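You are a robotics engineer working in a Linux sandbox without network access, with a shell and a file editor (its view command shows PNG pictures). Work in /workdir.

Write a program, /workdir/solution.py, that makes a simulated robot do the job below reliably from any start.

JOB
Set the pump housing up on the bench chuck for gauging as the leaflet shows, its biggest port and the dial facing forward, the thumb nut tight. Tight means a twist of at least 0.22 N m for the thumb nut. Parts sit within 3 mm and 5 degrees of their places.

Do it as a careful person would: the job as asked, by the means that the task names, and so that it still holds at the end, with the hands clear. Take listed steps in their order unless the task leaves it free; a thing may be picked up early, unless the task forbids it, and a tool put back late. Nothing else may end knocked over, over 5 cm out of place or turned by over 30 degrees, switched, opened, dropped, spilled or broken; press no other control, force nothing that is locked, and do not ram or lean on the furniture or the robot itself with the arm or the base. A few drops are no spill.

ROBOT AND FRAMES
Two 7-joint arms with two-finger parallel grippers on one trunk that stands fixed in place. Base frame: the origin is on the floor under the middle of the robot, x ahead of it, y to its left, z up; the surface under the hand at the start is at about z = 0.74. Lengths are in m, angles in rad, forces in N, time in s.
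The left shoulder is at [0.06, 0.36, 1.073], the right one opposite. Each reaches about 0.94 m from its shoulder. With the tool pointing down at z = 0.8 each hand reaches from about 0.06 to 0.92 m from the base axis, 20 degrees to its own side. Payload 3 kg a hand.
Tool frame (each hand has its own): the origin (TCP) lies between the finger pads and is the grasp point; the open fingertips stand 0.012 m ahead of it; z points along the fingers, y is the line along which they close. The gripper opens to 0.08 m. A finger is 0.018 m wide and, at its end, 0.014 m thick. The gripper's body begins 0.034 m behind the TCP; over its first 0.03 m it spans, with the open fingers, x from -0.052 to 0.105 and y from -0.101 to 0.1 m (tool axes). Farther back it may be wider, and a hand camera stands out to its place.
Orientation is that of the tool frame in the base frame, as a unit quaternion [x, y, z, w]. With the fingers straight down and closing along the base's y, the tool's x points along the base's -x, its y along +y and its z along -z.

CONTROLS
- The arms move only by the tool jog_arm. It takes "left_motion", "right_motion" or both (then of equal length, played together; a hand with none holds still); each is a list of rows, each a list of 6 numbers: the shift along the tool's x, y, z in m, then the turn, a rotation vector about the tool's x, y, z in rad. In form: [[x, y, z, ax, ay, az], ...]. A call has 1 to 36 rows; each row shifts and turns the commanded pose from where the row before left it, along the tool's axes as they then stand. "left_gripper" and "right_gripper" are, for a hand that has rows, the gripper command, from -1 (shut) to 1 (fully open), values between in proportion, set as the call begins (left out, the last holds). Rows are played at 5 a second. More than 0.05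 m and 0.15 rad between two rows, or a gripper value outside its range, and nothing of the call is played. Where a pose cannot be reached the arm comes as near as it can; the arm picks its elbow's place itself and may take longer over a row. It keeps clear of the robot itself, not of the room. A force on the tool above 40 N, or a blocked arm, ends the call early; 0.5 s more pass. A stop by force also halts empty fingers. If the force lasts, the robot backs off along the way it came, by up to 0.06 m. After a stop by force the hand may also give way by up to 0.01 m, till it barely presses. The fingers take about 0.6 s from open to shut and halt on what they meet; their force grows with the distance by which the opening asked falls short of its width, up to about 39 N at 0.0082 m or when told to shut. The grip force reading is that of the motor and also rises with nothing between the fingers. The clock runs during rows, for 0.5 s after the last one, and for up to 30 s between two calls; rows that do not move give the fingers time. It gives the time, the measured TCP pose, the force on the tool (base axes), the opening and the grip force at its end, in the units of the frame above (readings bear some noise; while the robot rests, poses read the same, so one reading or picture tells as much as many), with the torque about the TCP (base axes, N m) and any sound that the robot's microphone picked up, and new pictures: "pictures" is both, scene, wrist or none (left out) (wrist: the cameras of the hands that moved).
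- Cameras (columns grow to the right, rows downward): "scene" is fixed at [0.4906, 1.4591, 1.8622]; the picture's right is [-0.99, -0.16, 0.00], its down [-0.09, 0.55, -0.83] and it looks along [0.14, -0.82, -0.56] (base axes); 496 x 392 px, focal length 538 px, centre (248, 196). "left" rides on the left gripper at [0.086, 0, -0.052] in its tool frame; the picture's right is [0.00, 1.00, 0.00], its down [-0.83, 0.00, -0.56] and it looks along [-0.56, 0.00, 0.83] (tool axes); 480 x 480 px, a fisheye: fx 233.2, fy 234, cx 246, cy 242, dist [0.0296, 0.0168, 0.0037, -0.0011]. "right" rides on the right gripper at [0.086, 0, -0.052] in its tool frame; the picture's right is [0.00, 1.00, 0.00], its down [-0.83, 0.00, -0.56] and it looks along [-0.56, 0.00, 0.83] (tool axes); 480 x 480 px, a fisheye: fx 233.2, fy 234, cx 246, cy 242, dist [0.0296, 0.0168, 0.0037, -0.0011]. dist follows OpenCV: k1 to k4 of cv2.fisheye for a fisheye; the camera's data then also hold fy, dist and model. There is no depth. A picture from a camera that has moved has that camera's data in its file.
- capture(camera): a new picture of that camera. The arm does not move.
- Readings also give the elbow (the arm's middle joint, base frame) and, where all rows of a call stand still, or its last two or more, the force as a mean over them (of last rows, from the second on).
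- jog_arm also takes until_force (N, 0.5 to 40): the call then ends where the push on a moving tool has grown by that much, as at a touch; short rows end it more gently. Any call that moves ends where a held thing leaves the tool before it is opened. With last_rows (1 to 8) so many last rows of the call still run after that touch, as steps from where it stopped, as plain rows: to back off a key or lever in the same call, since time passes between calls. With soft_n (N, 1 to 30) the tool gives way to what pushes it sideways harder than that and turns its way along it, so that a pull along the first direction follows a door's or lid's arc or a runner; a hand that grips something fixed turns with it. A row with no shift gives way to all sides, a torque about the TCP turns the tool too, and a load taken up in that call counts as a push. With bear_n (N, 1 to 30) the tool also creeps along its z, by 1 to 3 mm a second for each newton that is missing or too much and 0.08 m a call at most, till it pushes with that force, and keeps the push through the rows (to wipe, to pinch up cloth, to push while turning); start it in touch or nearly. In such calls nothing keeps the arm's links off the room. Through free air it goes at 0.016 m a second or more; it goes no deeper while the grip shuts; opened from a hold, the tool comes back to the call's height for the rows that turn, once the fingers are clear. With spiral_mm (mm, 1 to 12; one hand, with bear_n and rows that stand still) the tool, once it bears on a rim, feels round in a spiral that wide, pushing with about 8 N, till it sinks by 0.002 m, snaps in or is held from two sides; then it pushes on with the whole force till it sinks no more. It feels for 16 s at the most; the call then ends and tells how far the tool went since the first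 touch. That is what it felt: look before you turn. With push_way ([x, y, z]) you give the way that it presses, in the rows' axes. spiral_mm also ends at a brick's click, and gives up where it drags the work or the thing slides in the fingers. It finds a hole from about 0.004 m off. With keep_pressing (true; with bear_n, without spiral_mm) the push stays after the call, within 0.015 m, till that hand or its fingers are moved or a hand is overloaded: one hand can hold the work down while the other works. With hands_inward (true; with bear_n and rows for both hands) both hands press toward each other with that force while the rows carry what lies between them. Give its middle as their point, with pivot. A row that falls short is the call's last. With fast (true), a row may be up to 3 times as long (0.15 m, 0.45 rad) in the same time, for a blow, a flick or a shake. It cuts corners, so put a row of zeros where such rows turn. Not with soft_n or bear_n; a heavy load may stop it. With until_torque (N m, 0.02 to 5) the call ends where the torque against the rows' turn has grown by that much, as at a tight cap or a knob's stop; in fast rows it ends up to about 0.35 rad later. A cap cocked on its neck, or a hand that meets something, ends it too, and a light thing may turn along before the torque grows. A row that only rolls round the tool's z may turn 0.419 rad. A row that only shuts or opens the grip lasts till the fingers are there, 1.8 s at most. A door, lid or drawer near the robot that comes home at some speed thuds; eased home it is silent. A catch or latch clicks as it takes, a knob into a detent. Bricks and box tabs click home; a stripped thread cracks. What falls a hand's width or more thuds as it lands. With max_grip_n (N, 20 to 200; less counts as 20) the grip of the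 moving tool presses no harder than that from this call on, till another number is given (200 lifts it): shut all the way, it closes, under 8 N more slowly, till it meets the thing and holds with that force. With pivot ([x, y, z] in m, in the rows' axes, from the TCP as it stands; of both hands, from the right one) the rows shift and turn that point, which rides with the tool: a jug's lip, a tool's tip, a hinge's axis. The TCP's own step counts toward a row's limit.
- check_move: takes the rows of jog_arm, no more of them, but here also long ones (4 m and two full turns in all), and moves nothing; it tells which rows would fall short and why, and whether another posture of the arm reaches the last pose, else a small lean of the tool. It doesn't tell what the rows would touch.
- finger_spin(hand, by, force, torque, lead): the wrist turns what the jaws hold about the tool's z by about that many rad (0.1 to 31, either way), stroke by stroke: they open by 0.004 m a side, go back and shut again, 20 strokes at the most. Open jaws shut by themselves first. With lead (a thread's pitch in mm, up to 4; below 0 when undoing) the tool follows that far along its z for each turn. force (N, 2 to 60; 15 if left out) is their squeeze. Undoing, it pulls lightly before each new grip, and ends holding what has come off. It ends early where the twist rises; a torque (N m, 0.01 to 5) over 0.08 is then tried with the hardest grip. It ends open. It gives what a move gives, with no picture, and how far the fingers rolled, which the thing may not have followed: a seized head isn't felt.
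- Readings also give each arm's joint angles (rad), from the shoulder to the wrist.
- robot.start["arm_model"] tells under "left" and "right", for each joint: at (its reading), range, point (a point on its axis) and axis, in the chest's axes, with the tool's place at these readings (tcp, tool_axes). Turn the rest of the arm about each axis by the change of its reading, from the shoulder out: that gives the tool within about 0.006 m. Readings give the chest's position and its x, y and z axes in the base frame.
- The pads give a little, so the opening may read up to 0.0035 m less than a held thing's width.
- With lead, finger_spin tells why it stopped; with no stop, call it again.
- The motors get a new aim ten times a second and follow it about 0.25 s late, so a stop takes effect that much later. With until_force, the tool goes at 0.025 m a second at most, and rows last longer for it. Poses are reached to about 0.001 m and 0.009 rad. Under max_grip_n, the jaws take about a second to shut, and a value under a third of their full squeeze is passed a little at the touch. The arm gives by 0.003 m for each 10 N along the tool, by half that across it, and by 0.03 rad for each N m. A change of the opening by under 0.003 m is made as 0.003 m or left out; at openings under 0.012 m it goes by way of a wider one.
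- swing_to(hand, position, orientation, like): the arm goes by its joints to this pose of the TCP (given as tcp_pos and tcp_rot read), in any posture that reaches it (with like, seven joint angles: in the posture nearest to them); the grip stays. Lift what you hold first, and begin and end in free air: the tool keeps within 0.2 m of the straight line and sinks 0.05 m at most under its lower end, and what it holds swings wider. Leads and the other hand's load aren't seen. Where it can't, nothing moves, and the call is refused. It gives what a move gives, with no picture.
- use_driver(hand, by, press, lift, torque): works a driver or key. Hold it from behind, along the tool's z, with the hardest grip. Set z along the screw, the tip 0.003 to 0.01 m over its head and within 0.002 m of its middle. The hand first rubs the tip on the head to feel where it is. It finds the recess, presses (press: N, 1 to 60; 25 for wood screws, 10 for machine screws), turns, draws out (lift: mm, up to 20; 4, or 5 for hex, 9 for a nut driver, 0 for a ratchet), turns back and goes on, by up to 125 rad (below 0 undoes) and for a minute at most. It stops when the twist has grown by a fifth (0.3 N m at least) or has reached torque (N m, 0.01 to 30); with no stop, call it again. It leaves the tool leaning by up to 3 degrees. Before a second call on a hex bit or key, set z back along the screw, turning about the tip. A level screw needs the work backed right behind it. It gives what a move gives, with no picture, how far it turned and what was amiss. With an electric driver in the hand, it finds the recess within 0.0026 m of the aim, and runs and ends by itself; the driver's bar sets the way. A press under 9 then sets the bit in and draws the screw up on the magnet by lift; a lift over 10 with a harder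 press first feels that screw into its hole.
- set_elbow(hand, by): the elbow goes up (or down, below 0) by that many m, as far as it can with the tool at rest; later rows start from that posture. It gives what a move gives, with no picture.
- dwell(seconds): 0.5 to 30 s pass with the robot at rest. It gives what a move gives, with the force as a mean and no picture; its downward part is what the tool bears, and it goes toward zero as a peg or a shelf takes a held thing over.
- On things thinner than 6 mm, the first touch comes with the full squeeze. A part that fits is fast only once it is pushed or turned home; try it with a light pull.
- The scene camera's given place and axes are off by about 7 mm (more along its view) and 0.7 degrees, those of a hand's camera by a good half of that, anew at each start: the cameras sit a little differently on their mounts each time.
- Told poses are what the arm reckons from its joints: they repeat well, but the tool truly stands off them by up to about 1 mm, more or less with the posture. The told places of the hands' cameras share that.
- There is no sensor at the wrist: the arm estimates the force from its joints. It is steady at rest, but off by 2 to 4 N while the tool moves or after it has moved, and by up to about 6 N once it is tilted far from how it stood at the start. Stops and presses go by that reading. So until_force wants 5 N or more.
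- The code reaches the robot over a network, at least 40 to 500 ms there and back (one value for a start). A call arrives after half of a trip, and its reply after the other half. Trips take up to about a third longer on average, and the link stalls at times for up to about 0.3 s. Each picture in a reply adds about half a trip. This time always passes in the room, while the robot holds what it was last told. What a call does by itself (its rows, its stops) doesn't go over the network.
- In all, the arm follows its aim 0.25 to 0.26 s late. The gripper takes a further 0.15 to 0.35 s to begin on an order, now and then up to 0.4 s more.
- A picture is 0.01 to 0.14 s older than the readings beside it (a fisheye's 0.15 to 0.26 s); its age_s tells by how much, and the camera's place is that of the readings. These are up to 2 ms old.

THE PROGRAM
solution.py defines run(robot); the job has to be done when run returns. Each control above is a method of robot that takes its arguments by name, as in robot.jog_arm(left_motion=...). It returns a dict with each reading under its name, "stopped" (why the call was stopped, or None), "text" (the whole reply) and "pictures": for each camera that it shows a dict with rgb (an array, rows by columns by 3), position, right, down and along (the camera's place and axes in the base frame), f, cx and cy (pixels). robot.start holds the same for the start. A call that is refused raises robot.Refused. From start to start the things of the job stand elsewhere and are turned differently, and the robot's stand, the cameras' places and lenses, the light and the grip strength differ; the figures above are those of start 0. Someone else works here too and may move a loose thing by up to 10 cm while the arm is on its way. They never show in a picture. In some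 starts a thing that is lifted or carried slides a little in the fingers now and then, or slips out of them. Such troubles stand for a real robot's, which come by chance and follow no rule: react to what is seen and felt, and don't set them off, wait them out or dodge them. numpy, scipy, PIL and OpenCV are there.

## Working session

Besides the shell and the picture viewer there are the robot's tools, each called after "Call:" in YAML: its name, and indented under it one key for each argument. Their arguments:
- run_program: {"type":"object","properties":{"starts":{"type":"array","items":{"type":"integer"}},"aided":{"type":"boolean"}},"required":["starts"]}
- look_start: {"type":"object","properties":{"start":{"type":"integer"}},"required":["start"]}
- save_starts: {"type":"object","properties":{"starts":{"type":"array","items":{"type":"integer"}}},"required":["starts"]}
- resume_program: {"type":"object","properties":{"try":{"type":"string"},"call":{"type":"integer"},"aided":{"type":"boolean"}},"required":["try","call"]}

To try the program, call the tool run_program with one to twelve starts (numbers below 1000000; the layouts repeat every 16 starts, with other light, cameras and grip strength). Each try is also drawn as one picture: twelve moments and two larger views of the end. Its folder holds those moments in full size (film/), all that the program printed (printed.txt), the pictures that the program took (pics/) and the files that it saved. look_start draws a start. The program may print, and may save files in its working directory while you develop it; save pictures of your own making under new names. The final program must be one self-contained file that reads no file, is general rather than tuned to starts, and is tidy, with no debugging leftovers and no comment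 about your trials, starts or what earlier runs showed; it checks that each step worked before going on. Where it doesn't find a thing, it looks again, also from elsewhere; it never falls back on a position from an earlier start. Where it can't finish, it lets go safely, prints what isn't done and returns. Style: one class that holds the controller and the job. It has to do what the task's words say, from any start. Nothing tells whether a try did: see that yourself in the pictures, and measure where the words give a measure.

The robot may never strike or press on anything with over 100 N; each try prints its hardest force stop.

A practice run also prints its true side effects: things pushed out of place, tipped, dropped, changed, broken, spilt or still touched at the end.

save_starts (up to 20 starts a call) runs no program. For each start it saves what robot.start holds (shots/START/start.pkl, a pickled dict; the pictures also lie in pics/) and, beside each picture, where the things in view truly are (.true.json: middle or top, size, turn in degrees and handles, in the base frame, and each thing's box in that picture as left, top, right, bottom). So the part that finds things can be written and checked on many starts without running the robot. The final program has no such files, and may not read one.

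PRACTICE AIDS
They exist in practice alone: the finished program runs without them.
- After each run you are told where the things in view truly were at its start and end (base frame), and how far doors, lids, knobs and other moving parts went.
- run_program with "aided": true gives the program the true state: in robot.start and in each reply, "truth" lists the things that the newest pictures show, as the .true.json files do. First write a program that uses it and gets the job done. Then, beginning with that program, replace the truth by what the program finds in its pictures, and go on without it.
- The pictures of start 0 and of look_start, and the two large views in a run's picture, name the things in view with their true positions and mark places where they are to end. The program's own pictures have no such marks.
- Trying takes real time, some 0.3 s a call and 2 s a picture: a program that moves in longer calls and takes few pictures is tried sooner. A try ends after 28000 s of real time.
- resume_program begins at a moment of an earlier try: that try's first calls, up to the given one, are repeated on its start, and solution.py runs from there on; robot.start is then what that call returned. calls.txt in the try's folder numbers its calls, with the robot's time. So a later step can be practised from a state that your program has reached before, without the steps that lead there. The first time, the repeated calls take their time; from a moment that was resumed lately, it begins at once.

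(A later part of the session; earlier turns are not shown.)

```bash
cd /workdir; wc -l src/*; cat src/a_geometry.py src/b_models.py
```

```text
  178 src/a_geometry.py
  125 src/b_models.py
  266 src/c_vision.py
   41 src/d_grasps.py
  444 src/e_job.py
   50 src/z_dev.py
 1104 total
"""Sets a pump housing up on a bench chuck for gauging.

The parts are found by fitting edge models to the pictures of the hand cameras. Each part is
picked up, lined up with its seat in one picture that shows both, pressed home and checked.
"""
from functools import lru_cache
from types import SimpleNamespace

import cv2
import numpy as np
from numpy.lib.stride_tricks import sliding_window_view
from scipy.optimize import least_squares
from scipy.spatial import ConvexHull
from scipy.spatial.transform import Rotation

MM = 0.001
DEGREE = np.pi / 180
X, Y, Z = np.eye(3)


# ---------------------------------------------------------------- frames

def unit(vector):
    vector = np.asarray(vector, float)
    return vector / (np.linalg.norm(vector, axis=-1, keepdims=True) + 1e-12)


def frame(position=(0, 0, 0), rotation=None):
    pose = np.eye(4)
    pose[:3, 3] = position
    if rotation is not None:
        pose[:3, :3] = rotation
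    return pose


def turn(vector):
    return cv2.Rodrigues(np.array(vector, float))[0]


def turn_vector(rotation):
    return Rotation.from_matrix(rotation[:3, :3]).as_rotvec()


def twist(step):
    return frame(step[:3], turn(step[3:]))


def inverse(pose):
    return frame(-pose[:3, :3].T @ pose[:3, 3], pose[:3, :3].T)


def transform(pose, points):
    return np.asarray(points) @ pose[:3, :3].T + pose[:3, 3]


def shifted(pose, offset):
    return frame(pose[:3, 3] + offset, pose[:3, :3])


def level(x, y, z, degrees=0):
    return frame((x, y, z), turn(Z * degrees * DEGREE))


def axes_along(z, y):
    """The rotation whose z is as given and whose y is as near to the given one as can be."""
    z = unit(z)
    x = unit(np.cross(y, z))
    return np.column_stack([x, np.cross(z, x), z])


def swing(start, end):
    """The shortest turn that takes one direction to another, as a rotation vector."""
    axis = np.cross(start, end)
    return unit(axis) * np.arctan2(np.linalg.norm(axis), start @ end)


def gap(first, second):
    """The distance and the angle between two poses."""
    return (np.linalg.norm(first[:3, 3] - second[:3, 3]),
            np.linalg.norm(turn_vector(first[:3, :3].T @ second[:3, :3])))


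# ---------------------------------------------------------------- shapes (drawn in mm)
# An edge point is a row: place, direction, the way to its darker side (or zeros), and the
# signed radius of the rod whose outline it stands for (or zero).

def edge_rows(places, directions, dark=0.0, radius=0.0):
    ones = np.ones_like(places)
    return np.hstack([places * MM, directions * ones, dark * ones, radius * MM * ones[:, :1]])


def line(start, end, count, dark=0.0, trim=0.15, radius=0.0):
    start, end = np.array(start, float), np.array(end, float)
    places = start + np.linspace(trim, 1 - trim, count)[:, None] * (end - start)
    return edge_rows(places, unit(end - start), dark, radius)


def rod(start, end, radius, count):
    return np.vstack([line(start, end, count, trim=0, radius=side * radius) for side in (1, -1)])


def ring(centre, radius, count, dark=0, span=(0, 360), axes=np.eye(3)):
    """A circle; dark is 1 where it is darker outside and -1 where it is darker inside."""
    angles = (span[0] + (np.arange(count) + 0.5) / count * (span[1] - span[0])) * DEGREE
    outward = np.outer(np.cos(angles), axes[:, 0]) + np.outer(np.sin(angles), axes[:, 1])
    return edge_rows(centre + radius * outward, np.cross(axes[:, 2], outward), dark * outward)


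def outline(corners, z, counts, dark=0, trim=0.15):
    """The sides of a level polygon whose corners run counter-clockwise."""
    points = [np.array([*corner, z], float) for corner in corners]
    return np.vstack([line(a, b, count, dark * np.cross(unit(b - a), Z), trim)
                      for a, b, count in zip(points, points[1:] + points[:1], counts)])


def rectangle(x0, x1, y0, y1, degrees=0):
    return np.array([[x0, y0], [x1, y0], [x1, y1], [x0, y1]]) @ turn(Z * degrees * DEGREE)[:2, :2].T


def polar(radius, degrees, z):
    return np.array([radius * np.cos(degrees * DEGREE), radius * np.sin(degrees * DEGREE), z])


def prism(corners, low, high):
    return np.array([[*corner, z] for corner in corners for z in (low, high)], float)


def box(x0, x1, y0, y1, low, high):
    return prism(rectangle(x0, x1, y0, y1), low, high)


def cylinder(start, end, radius, sides=12):
    axes = axes_along(np.subtract(end, start), (0.3, 0.9, 0.1))
    rim = np.array([axes @ polar(radius, 360 * k / sides, 0) for k in range(sides)])
    return np.vstack([rim + start, rim + end])


def skin_points(hull, spacing):
    points = []
    for corners in hull.points[hull.simplices]:
        count = int(2 * np.linalg.norm(corners - corners[[1, 2, 0]], axis=1).max() / spacing) + 1
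        a, b = np.tril_indices(count + 1)
        points.append(np.column_stack([count - a, a - b, b]) @ corners / count)
    points = np.vstack(points)
    kept = np.unique(np.round(points / spacing), axis=0, return_index=True)[1]
    return np.vstack([hull.points[hull.vertices], points[kept]])


def make_shape(solids, edges=(), colour=None, spacing=8):
    """A body made of convex solids, each given by its corners, with the edges that it shows."""
    hulls = [ConvexHull(corners * MM) for corners in solids]
    planes = [np.unique(hull.equations.round(6) + 0.0, axis=0) for hull in hulls]
    corners = np.vstack(solids) * MM
    centre = (corners.min(0) + corners.max(0)) / 2
    return SimpleNamespace(
        planes=np.vstack(planes), starts=np.cumsum([0] + [len(group) for group in planes[:-1]]),
        skin=np.vstack([skin_points(hull, spacing * MM) for hull in hulls]),
        edges=np.vstack(edges) if len(edges) else None, colour=colour, centre=centre,
        radius=np.linalg.norm(corners - centre, axis=1).max())


def distance_to(shape, points):
    """A lower bound on how far points, in the shape's frame, are from it."""
    heights = points @ shape.planes[:, :3].T + shape.planes[:, 3]
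    return np.maximum.reduceat(heights, shape.starts, axis=-1).min(-1)


def screened(shape, points, eye, grow):
    """Which points, in the shape's frame, it hides from the eye if it is so much thicker."""
    normals = shape.planes[:, :3].T
    height = points @ normals + (shape.planes[:, 3] - grow)
    slope = (eye - points) @ normals
    crossing = -height / np.where(np.abs(slope) < 1e-12, 1e-12, slope)
    enters = np.maximum.reduceat(np.where(slope < 0, crossing, 0), shape.starts, axis=-1)
    leaves = np.minimum.reduceat(np.where(slope < 0, 1, crossing), shape.starts, axis=-1)
    return (np.maximum(enters, 0) < np.minimum(leaves, 1)).any(-1)


CHUCK_TOP, JAW_SEAT, JAW_TOP = 73.5, 37.0, 16.3
POST_Y, POST_SHOULDER = -97.0, 225.5
HOUSING_FLOOR, HOUSING_TOP = 34.0, 88.0
ARM_TOP, ARM_REACH = 14.1, 97.0
SLOTS = (-60, 60, 180)
FACING = axes_along(X, Y)


def chuck_shape():
    """The chuck with its plate and post; the origin lies on the bench under its middle."""
    plate = rectangle(-83.7, 83.7, -129.4, 89.0)
    square = rectangle(-6, 6, POST_Y - 6, POST_Y + 6)
    post = [np.array([0, POST_Y, POST_SHOULDER + z]) for z in (-POST_SHOULDER, -40, -4, 0, 15, 26, 29)]
    solids = [prism(plate, 0, 15.3), cylinder((0, 0, 0), Z * 28.8, 74.2, 20),
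              cylinder((0, 0, 0), Z * CHUCK_TOP, 53.4, 20), cylinder(post[0], post[3], 12.9),
              cylinder(post[0], post[0] + Z * 30, 18), cylinder(post[3], post[6], 3.9, 8),
              prism(square, POST_SHOULDER, POST_SHOULDER + 11.4)]
    edges = [outline(plate, 15.3, (12,) * 4), ring(Z * 28.8, 74.2, 36), ring(Z * CHUCK_TOP, 53.4, 40),
             rod(post[1], post[2], 12.9, 6), ring(post[3], 12.8, 24), rod(post[4], post[5], 3.95, 5),
             ring(post[6], 3.0, 8), outline(square, POST_SHOULDER, (3,) * 4, trim=0.25)]
    edges += [ring((x, y, 16.9), 7.83, 10, -1) for x in (-70, 70) for y in (-115, 75)]
    for slot in SLOTS:
        edges.append(outline(rectangle(12.15, 52, -10.65, 10.65, slot), CHUCK_TOP, (12, 0, 12, 8), -1))
        edges.append(ring(polar(-41, slot, CHUCK_TOP), 5.05, 8))
        solids += [cylinder(polar(radius, slot, CHUCK_TOP), polar(radius, slot, CHUCK_TOP + 10), 3.2, 6)
                   for radius in (JAW_SEAT - 9, JAW_SEAT + 9)]
    return make_shape(solids, edges, 'grey', 12)


def jaw_shape():
    """A top jaw; the origin lies under it between the holes and x points to the nose."""
    body = [(-18, -10.3), (25.85, -10.3), (31.8, 0), (25.85, 10.3), (-18, 10.3)]
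    nose = [polar(-17.4, angle, 0)[:2] + (JAW_SEAT, 0) for angle in range(-30, 31, 15)]
    nose += [(28.5, -2.5), (28.5, 2.5)]
    edges = [outline(body, z, (10, 3, 3, 10, 6)) for z in (0, JAW_TOP)]
    edges += [line((*corner, 0), (*corner, JAW_TOP), 3, trim=0.25) for corner in body]
    edges += [ring((x, 0, JAW_TOP), 3.7, 14, -1) for x in (-9, 9)]
    edges += [outline(nose, 28.2, (2,) * 7, trim=0.25)]
    edges += [line((*nose[k], JAW_TOP), (*nose[k], 28.2), 3, trim=0.25) for k in (0, 4)]
    return make_shape([prism(body, 0, JAW_TOP), prism(nose, JAW_TOP, 28.2)], edges, 'grey', 5)


def housing_shape():
    """The pump housing; the origin lies under its bore and the biggest port faces -x."""
    holes = (-164.5, -132.5, -67.5, 22.6, 107.5)
    top = Z * HOUSING_TOP
    solids = [prism(rectangle(37, 46, -10.5, 10.5, angle), 0, HOUSING_TOP) for angle in range(0, 360, 26)]
    solids += [cylinder((0, 0, 0), Z * HOUSING_FLOOR, 40)]
    solids += [cylinder(polar(46, angle, 0), polar(46, angle, 30), 13, 8) for angle in (-131, -12, 106)]
    edges = [ring(top, 36.8, 48), ring(Z * HOUSING_FLOOR, 18.7, 16), ring(Z * HOUSING_FLOOR, 36.2, 20)]
    for angle, following in zip(holes, holes[1:] + (holes[0] + 360,)):
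        edges.append(ring(polar(44.5, angle, HOUSING_TOP), 1.95, 10, -1))
        edges.append(ring(polar(44.5, angle, HOUSING_TOP), 6.0, 5, span=(angle - 45, angle + 45)))
        if following - angle > 40:
            edges.append(ring(top, 47.15, int(following - angle) // 7, span=(angle + 13, following - 13)))
    ports = ((179.5, 54.5, 17.7), (-100.6, 59.8, 16.25), (-8, 48, 14), (84, 58, 20), (152, 74, 9), (-152, 36, 10))
    for angle, z, radius in ports:
        solids.append(cylinder(polar(44, angle, z), polar(63, angle, z), radius, 8))
    for angle, z, radius in ports[:2]:
        edges.append(ring(polar(63.2, angle, z), radius, 14, axes=axes_along(polar(1, angle, 0), Z)))
    return make_shape(solids, edges, 'grey', 10)


def disc_shape():
    return make_shape([cylinder((0, 0, 0), Z * 17.5, 36.3, 20), cylinder((0, 0, 0), Z * 70.2, 11.55)],
                      [ring(Z * 17.5, 36.3, 40), ring(Z * 0, 36.3, 40), ring(Z * 70.2, 11.55, 16),
                       rod(Z * 23, Z * 67, 11.55, 10)], 'red')


def arm_shape():
    """The gauge arm; the origin lies under the square hole and x points to the round one."""
    bar = rectangle(-14.9, 111.4, -12.9, 12.9)
    edges = [outline(bar, z, (20, 5, 20, 5), trim=0.1) for z in (0, ARM_TOP)]
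    edges += [outline(rectangle(-7.55, 7.55, -7.55, 7.55), ARM_TOP, (8,) * 4, 1),
              ring((ARM_REACH, 0, ARM_TOP), 4.0, 12)]
    return make_shape([prism(bar, 0, ARM_TOP)], edges, 'blue')


def nut_shape():
    return make_shape([cylinder(Z * 12.9, Z * 28.1, 16.4, 16), cylinder((0, 0, 0), Z * 13, 10.3)],
                      [ring(Z * 28.1, 4.45, 12), ring(Z * 28.1, 16.4, 36), ring(Z * 12.9, 16.4, 24),
                       rod(Z * 15, Z * 26, 16.8, 4), ring(Z * 0, 10.3, 16)], 'black', 5)


def dial_shape():
    """The dial gauge; the origin lies on the stem's axis in the middle and the face looks along -x."""
    return make_shape([cylinder(X * -11.9, X * 11, 27, 20), cylinder(Z * -79, Z * 34.7, 3.8, 8)],
                      [ring(X * -11.9, 25.25, 48, 1, axes=FACING), ring(X * -5.6, 28.2, 24, axes=FACING),
                       ring(X * 11, 27, 24, axes=FACING), rod(Z * 29.5, Z * 33.5, 3.85, 3),
                       rod(Z * -32, Z * -56, 3.85, 8)], 'grey', 6)


def rest_shape():
    block = rectangle(-30, 30, -35, 35)
    edges = [outline(block, z, (8,) * 4) for z in (0, 50)]
    edges += [line((*corner, 0), (*corner, 50), 5) for corner in block]
    return make_shape([prism(block, 0, 50)], edges, 'wood', 10)


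def leaflet_shape():
    """The leaflet's stand; the origin lies under the middle of its front edge."""
    face = [(0, -210, 0), (0, 210, 0), (140, 210, 262), (140, -210, 262)]
    edges = [line(face[k], face[(k + 1) % 4], count, trim=0.04) for k, count in enumerate((40, 20, 20, 20))]
    return make_shape([np.array(face + [(200, -210, 0), (200, 210, 0)], float)], edges, 'grey', 40)


@lru_cache(maxsize=None)
def finger_shape(opening):
    """Both fingers, opened by so many mm, in the tool's frame."""
    tip = box(-9.5, 9.5, 0, 14, -8, 12)
    shank = np.vstack([box(-10.5, 10.5, 5, 15, -8, -7), box(-10.5, 10.5, 5, 27, -36, -24)])
    return make_shape([(corners + Y * opening / 2) * (1, side, 1) for corners in (tip, shank)
                       for side in (1, -1)], spacing=6)


SHAPES = dict(chuck=chuck_shape(), jaw=jaw_shape(), housing=housing_shape(), disc=disc_shape(),
              arm=arm_shape(), nut=nut_shape(), dial=dial_shape(), rest=rest_shape(),
              leaflet=leaflet_shape())
GRIPPER = make_shape([np.vstack([box(-21, 21, -101, 101, -35, -34), box(-32, 32, -103, 101, -105, -80)]),
                      box(-53, -26, -18, 18, -78, -36)], spacing=10)
WRIST = make_shape([box(70, 107, -15, 15, -82, -43), cylinder((25, 0, -92), (75, 0, -72), 7, 6),
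                    cylinder(Z * -105, Z * -265, 47), box(-42, 42, 25, 90, -146, -105),
                    box(-8, 8, -98, -40, -126, -105)], spacing=12)
```

```bash
cd /workdir; cat src/c_vision.py src/d_grasps.py
```

```text
# ---------------------------------------------------------------- seeing

MOUNT = frame((0.086, 0, -0.052), axes_along(turn(Y * -34.2 * DEGREE) @ Z, -X))
# Log ratios of red and of blue to green, less those of the bench.
HUES = dict(bench=(0, 0), grey=(0.32, 0.19), red=(1.3, -0.05), blue=(-0.4, 0.7), wood=(0.62, -0.25))
ROUGH = ((9, 3.0), (6, 2.0))
FINE = ((4, 1.5), (3, 0.8), (2.5, 0.5), (2, 0.5))
WINDOW = 10


def project(view, points):
    """The pixels of points that are given in the camera's frame."""
    off_axis = np.hypot(points[..., 0], points[..., 1]) + 1e-12
    angle = np.arctan2(off_axis, points[..., 2])
    scale = angle * np.polyval(view.lens, angle ** 2) / off_axis
    return view.middle + view.focal * points[..., :2] * scale[..., None]


def sight_lines(view, pixels):
    """The directions, in the base frame, in which pixels look."""
    flat = (pixels - view.middle) / view.focal
    bent = np.linalg.norm(flat, axis=-1, keepdims=True) + 1e-12
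    angle = bent
    for _ in range(8):
        angle = bent / np.polyval(view.lens, angle ** 2)
    return np.concatenate([np.sin(angle) * flat / bent, np.cos(angle)], -1) @ view.camera[:3, :3].T


def at_height(view, directions, height):
    eye = view.camera[:3, 3]
    return eye + directions * ((height - eye[2]) / np.minimum(directions[..., 2], -1e-3))[..., None]


def in_picture(view, pixels):
    return ((np.linalg.norm(pixels - view.middle, axis=-1) < 1.1 * view.focal[0])
            & (pixels > 5).all(-1) & (pixels < np.array(view.image.shape[1::-1]) - 6).all(-1))


def sample(image, pixels):
    pixels = pixels.astype(np.float32)
    return cv2.remap(image, pixels[..., 0], pixels[..., 1], cv2.INTER_CUBIC, borderMode=cv2.BORDER_REPLICATE)


def tones(image):
    """Per pixel: the log ratios of red and of blue to green, and the log of green."""
    logs = np.log(cv2.GaussianBlur(image, (0, 0), 0.7) + 4)
    return np.dstack([logs[..., 0] - logs[..., 1], logs[..., 2] - logs[..., 1], logs[..., 1]])


def colour_mask(view, colour):
    if not view.masks:
        relative = tones(view.image) - view.bench_tone
        nearest = np.argmin([((relative[..., :2] - hue) ** 2).sum(-1) for hue in HUES.values()], 0)
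        view.masks = {name: nearest == index for index, name in enumerate(HUES)}
        view.masks['black'] = view.masks['grey'] & (relative[..., 2] < -0.2)
    return view.masks[colour]


def edge_places(shape, eye):
    """Where the edge points lie for an eye in the shape's frame, and which of them it sees."""
    places, along, radius = shape.edges[:, :3], shape.edges[:, 3:6], shape.edges[:, 9:]
    toward = eye - places
    toward -= along * (toward * along).sum(-1, keepdims=True)
    share = np.minimum(np.abs(radius) / (np.linalg.norm(toward, axis=-1, keepdims=True) + 1e-9), 0.99)
    toward = unit(toward)
    places = places + np.abs(radius) * share * toward + radius * np.sqrt(1 - share ** 2) * np.cross(along, toward)
    return places, ~screened(shape, places, eye, -0.3 * MM)


def covered(view, points, covers):
    """Which points are hidden by the hand or by the covers, a list of shapes with their poses."""
    hidden = np.zeros(len(points), bool)
    for shape, pose in view.hand_parts + covers:
        back = inverse(pose)
        hidden |= screened(shape, transform(back, points), transform(back, view.camera[:3, 3]), 0.8 * MM)
    return hidden


def find_edges(view, shape, pose, covers, reach):
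    """Looks across each visible edge point, up to reach pixels away, for the picture's edge."""
    relative = inverse(view.camera) @ pose
    places, seen = edge_places(shape, inverse(relative)[:3, 3])
    facing = seen.sum()
    pixels = project(view, transform(relative, places))
    seen &= in_picture(view, pixels)
    seen[seen] = ~covered(view, transform(pose, places[seen]), covers)
    if seen.sum() < 8:
        return None
    places, pixels, edges = places[seen], pixels[seen], shape.edges[seen]
    along, dark = (project(view, transform(relative, places + 1e-4 * edges[:, k:k + 3])) - pixels for k in (3, 6))
    along = unit(along)
    across = along[:, ::-1] * (-1, 1)
    sense = np.sign((dark * across).sum(1).round(9))[:, None]
    steps = np.arange(-reach - 1, reach + 1.01, 0.5)
    strips = [sample(view.image, pixels[:, None] + steps[:, None] * across[:, None] + side * along[:, None])
              for side in (-1, 0, 1)]
    profile = sum(strips) / 3
    slope = profile[:, 2:] - profile[:, :-2]
    brightness = profile.mean((1, 2))[:, None] + 15
    strength = np.sqrt((slope ** 2).mean(2)) / brightness * (slope.sum(2) * sense <= 0)
    skew = np.sqrt(((strips[2] - strips[0])[:, 1:-1] ** 2).mean(2)) / 2 / brightness
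    steps = steps[1:-1]
    peaks = (strength[:, 1:-1] >= strength[:, :-2]) & (strength[:, 1:-1] > strength[:, 2:])
    merit = peaks * strength[:, 1:-1] * np.exp(-(steps[1:-1] / reach) ** 2)
    rows, best = np.arange(len(places)), merit.argmax(1) + 1
    before, peak, after = (strength[rows, best + k] for k in (-1, 0, 1))
    found = merit.max(1) > 0
    offset = found * (steps[best] + 0.25 * (before - after) / np.minimum(before - 2 * peak + after, -1e-9))
    weight = found * np.clip((peak - 0.015) / 0.05, 0, 1) * np.clip(2 - 2.5 * skew[rows, best] / (peak + 1e-9), 0, 1)
    return SimpleNamespace(places=places, across=across, goal=(pixels * across).sum(1) + offset,
                           offset=offset, weight=weight, share=seen.sum() / facing)


def adjust(views, shape, arrange, spread, covers, rounds):
    """Finds the numbers for which the shape's edges best meet those in the pictures.

    arrange(numbers) gives the cameras' poses and the shape's; spread is how far each number
    is expected to be from zero.
    """
    numbers = np.zeros(len(spread))
    stiffness = np.diag((1.2 / np.asarray(spread)) ** 2)
    for reach, tolerance in rounds:
        cameras, pose = arrange(numbers)
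        for view, camera in zip(views, cameras):
            view.camera = camera
        matches = [find_edges(view, shape, pose, covers, reach) for view in views]
        if not any(matches):
            break

        def misses(trial):
            cameras, pose = arrange(trial)
            return np.concatenate([
                (project(view, transform(inverse(camera) @ pose, match.places)) * match.across).sum(1) - match.goal
                for view, camera, match in zip(views, cameras, matches) if match])

        weight = np.concatenate([match.weight for match in matches if match])
        miss = misses(numbers)
        slopes = np.column_stack([(misses(numbers + 1e-6 * one) - miss) / 1e-6 for one in np.eye(len(numbers))])
        step = np.zeros(len(numbers))
        for _ in range(6):
            trust = weight / (1 + ((miss + slopes @ step) / tolerance) ** 2)
            step = -np.linalg.solve(slopes.T @ (slopes * trust[:, None]) + stiffness,
                                    slopes.T @ (trust * miss) + stiffness @ numbers)
        numbers = numbers + step
    return numbers


def fit(views, shape, pose, spread, covers, rounds=FINE, pivot=None):
    """The pose, near the given one, that suits the pictures; spread is in mm and degrees."""
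    if pivot is None:
        pivot = frame(transform(pose, shape.centre))
    local = inverse(pivot) @ pose
    cameras = [view.camera for view in views]
    numbers = adjust(views, shape, lambda step: (cameras, pivot @ twist(step) @ local),
                     np.multiply(spread, (MM, MM, MM, DEGREE, DEGREE, DEGREE)), covers, rounds)
    return pivot @ twist(numbers) @ local


def likeness(view, shape, pose, covers):
    """From 0 to 1, how well the picture bears out edges and colour of the shape at this pose."""
    match = find_edges(view, shape, pose, covers, 2)
    if match is None:
        return 0.0
    edges = np.mean(match.weight * np.exp(-0.5 * (match.offset / 0.8) ** 2)) * min(1, match.share / 0.5)
    points = transform(pose, shape.skin[::1 + len(shape.skin) // 200])
    pixels = project(view, transform(inverse(view.camera), points))
    pixels = pixels[in_picture(view, pixels) & ~covered(view, points, covers)].round().astype(int)
    coloured = colour_mask(view, shape.colour)[pixels[:, 1], pixels[:, 0]].sum() / max(len(pixels), 1)
    return edges * min(1, coloured / 0.45)


def edge_layers(view, axes, step, half):
    """A small plain picture round a sight line, as 8 layers of edges by their direction and 16
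    more that also tell which side is darker."""
    fine = int(np.ceil(step * view.focal[0] / 1.5))
    size = 2 * half + 1
    ticks = ((np.arange(size * fine) + 0.5) / fine - 0.5 - half) * step
    directions = ticks[None, :, None] * axes[:, 0] + ticks[:, None, None] * axes[:, 1] + axes[:, 2]
    patch = sample(view.image, project(view, directions @ view.camera[:3, :3]))
    patch = cv2.resize(patch, (size, size), interpolation=cv2.INTER_AREA)
    right, down = (cv2.Sobel(patch, cv2.CV_32F, k, 1 - k) / 8 for k in (1, 0))
    whole = np.sqrt((right ** 2 + down ** 2).mean(2)) + 1e-6
    firm = np.clip((whole / (cv2.blur(patch.mean(2), (7, 7)) + 15) - 0.015) / 0.05, 0, 1)
    firm *= whole / cv2.dilate(whole, np.ones((3, 3)))
    layers = np.zeros((25, size, size), np.float32)
    for k in range(8):
        slope = right * np.float32(np.cos(k * np.pi / 8)) + down * np.float32(np.sin(k * np.pi / 8))
        layers[k] = firm * (np.sqrt((slope ** 2).mean(2)) / whole) ** 8
        layers[k + 8] = layers[k] * (slope.sum(2) < 0)
        layers[k + 16] = layers[k] - layers[k + 8]
    return np.array([(layer + cv2.dilate(layer, np.ones((3, 3)))) / 2 for layer in layers])


def scan(view, shape, stances, seed):
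    """Slides each stance, a pose of the shape at its height, over the picture round a point;
    gives the best score of each and where the shape's centre then lies."""
    eye = view.camera[:3, 3]
    axes = axes_along(seed - eye, (0.6, 0.8, 0))
    step = shape.radius / 24 / np.linalg.norm(seed - eye)
    span = 32
    windows = sliding_window_view(edge_layers(view, axes, step, span + WINDOW), (2 * WINDOW + 1,) * 2, (1, 2))
    rotations = stances[:, :3, :3]
    heights = (rotations @ shape.centre + stances[:, :3, 3])[:, 2]
    origins = at_height(view, np.tile(axes[:, 2], (len(stances), 1)), heights) - rotations @ shape.centre
    places, seen = edge_places(shape, (eye - origins)[:, None] @ rotations)

    def flatten(points):
        local = (points @ rotations.transpose(0, 2, 1) + (origins - eye)[:, None]) @ axes
        return local[..., :2] / np.maximum(local[..., 2:], 1e-3) / step

    pixels = flatten(places)
    along, dark = (flatten(places + 1e-4 * shape.edges[:, k:k + 3]) - pixels for k in (3, 6))
    across = along[..., ::-1] * (-1, 1)
    sense = np.sign((dark * across).sum(-1).round(12))
    layer = np.round(np.arctan2(across[..., 1], across[..., 0]) * 8 / np.pi).astype(int)
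    layer = np.where(sense == 0, layer % 8, 8 + (layer + 8 * (sense < 0)) % 16)
    seen &= (np.abs(pixels) < span).all(-1)
    pixels = np.clip(pixels.round().astype(int) + span, 0, 2 * span)
    scores = np.array([windows[k[ok], at[ok, 1], at[ok, 0]].sum(0).ravel() / (ok.sum() + 10)
                       for k, at, ok in zip(layer, pixels, seen)])
    down, right = (np.array(np.divmod(scores.argmax(1), 2 * WINDOW + 1)) - WINDOW) * step
    return scores.max(1), at_height(view, np.column_stack([right, down, np.ones(len(right))]) @ axes.T, heights)


def search(view, shape, stances, around, within, covers, spread, tries=10):
    """The poses of the shape that the picture suggests near a place, the likeliest first."""
    height = np.median([transform(stance, shape.centre)[2] for stance in stances])
    mask = cv2.erode(colour_mask(view, shape.colour).astype(np.uint8), np.ones((2, 2)))
    pixels = np.argwhere(mask[::2, ::2])[:, ::-1] * 2.0
    points = at_height(view, sight_lines(view, pixels[in_picture(view, pixels)]), height)
    points = points[np.linalg.norm(points[:, :2] - around[:2], axis=1) < within]
    points = points[::1 + len(points) // 6000]
    points = points[~covered(view, points, covers)]
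    cell = shape.radius * WINDOW / 15
    cells, counts = np.unique(np.round(points[:, :2] / cell), axis=0, return_counts=True)
    guesses = []

    def best_guesses(seeds, count):
        for seed in seeds:
            scores, centres = scan(view, shape, stances, seed)
            guesses.extend((scores[k], frame(centres[k] - stances[k, :3, :3] @ shape.centre, stances[k, :3, :3]))
                           for k in np.argsort(-scores)[:12])
        chosen = []
        for _, pose in sorted(guesses, key=lambda guess: -guess[0])[:20 * count]:
            if all(np.max(np.divide(gap(pose, other), (0.3 * shape.radius, 0.3))) > 1 for other in chosen):
                chosen.append(pose)
        return chosen[:count]

    leads = best_guesses([np.array([x, y, height]) for x, y in cells[counts > 1] * cell], tries // 2)
    found = []
    for pose in best_guesses([transform(lead, shape.centre) for lead in leads], tries):
        size = shape.radius * view.focal[0] / np.linalg.norm(pose[:3, 3] - view.camera[:3, 3])
        reach = int(np.clip(size / 8, 4, 16))
        pose = fit([view], shape, pose, spread, covers, ((reach, reach / 3),) * 2 + FINE)
        found.append((likeness(view, shape, pose, covers), pose))
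    return sorted(found, key=lambda entry: -entry[0])


def make_view(picture, tool, opening, mount, bench_tone):
    return SimpleNamespace(
        image=cv2.GaussianBlur(picture['rgb'].astype(np.float32), (0, 0), 0.6), masks={}, tool=tool,
        camera=tool @ mount, focal=np.array([picture['f'], picture['fy']]), bench_tone=bench_tone,
        middle=np.array([picture['cx'], picture['cy']], float), lens=[*picture['dist'][::-1], 1],
        hand_parts=[(GRIPPER, tool), (finger_shape(round(opening / MM)), tool)])


# ---------------------------------------------------------------- ways to hold the parts

def pinches(point, closing, width, leans, backs=(0,), toward=-Z, cost=0.0, room=7):
    """Tool poses, in a part's frame, that close across a point along an axis. The fingers lean
    about that axis, stand back from the point and open by room to each side; all in mm."""
    grasps = []
    for lean in leans:
        along = turn(closing * lean * DEGREE) @ toward
        for back in backs:
            for side in (1, -1):
                pose = frame((np.array(point) - back * along) * MM, axes_along(along, side * closing))
                grasps.append(SimpleNamespace(pose=pose, width=width, opening=round(width + 2 * room),
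                                              cost=cost + 0.03 * (back - backs[0])))
    return grasps


def all_grasps():
    around = range(-180, 180, 10)
    grasps = {kind: [] for kind in ('jaw', 'housing', 'disc', 'arm', 'nut', 'dial')}
    for x, cost in ((5, 0), (-6, 0.4), (15, 0.4)):
        for room, extra in ((7, 0), (3.5, 0.3)):
            grasps['jaw'] += pinches((x, 0, 11), Y, 20.6, around, (3.5, 6.5), cost=cost + extra, room=room)
    for angle, cost in ((45, 0), (55, 0.05), (-35, 0), (-45, 0.05), (-10, 0.1), (125, 0.2)):
        grasps['housing'] += pinches(polar(42, angle, 78), polar(1, angle, 0), 10, range(-20, 21, 10),
                                     cost=cost, room=6)
    for angle in range(0, 180, 15):
        across = polar(1, angle, 0)
        grasps['disc'] += pinches(Z * 60, across, 23.1, range(-30, 31, 10))
        grasps['nut'] += pinches(Z * 21, across, 33, (0,))
    for x, cost in ((35, 0), (50, 0.2), (22, 0.2), (70, 0.5), (90, 0.8)):
        grasps['arm'] += pinches((x, 0, 11), Y, 25.8, range(-30, 31, 10), (3.5, 6.5), cost=cost)
    for tilt in (0, -15, 15, -30, 30):
        roll = turn(X * tilt * DEGREE)
        grasps['dial'] += pinches((0, 0, 0), roll @ Y, 56, range(-40, 41, 10), (-1,), roll @ -Z, abs(tilt) / 60)
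    grasps['dial'] += pinches((0, 0, 0), X, 23, range(-40, 41, 10), (3,), cost=0.8)
    return grasps


GRASPS = all_grasps()
```

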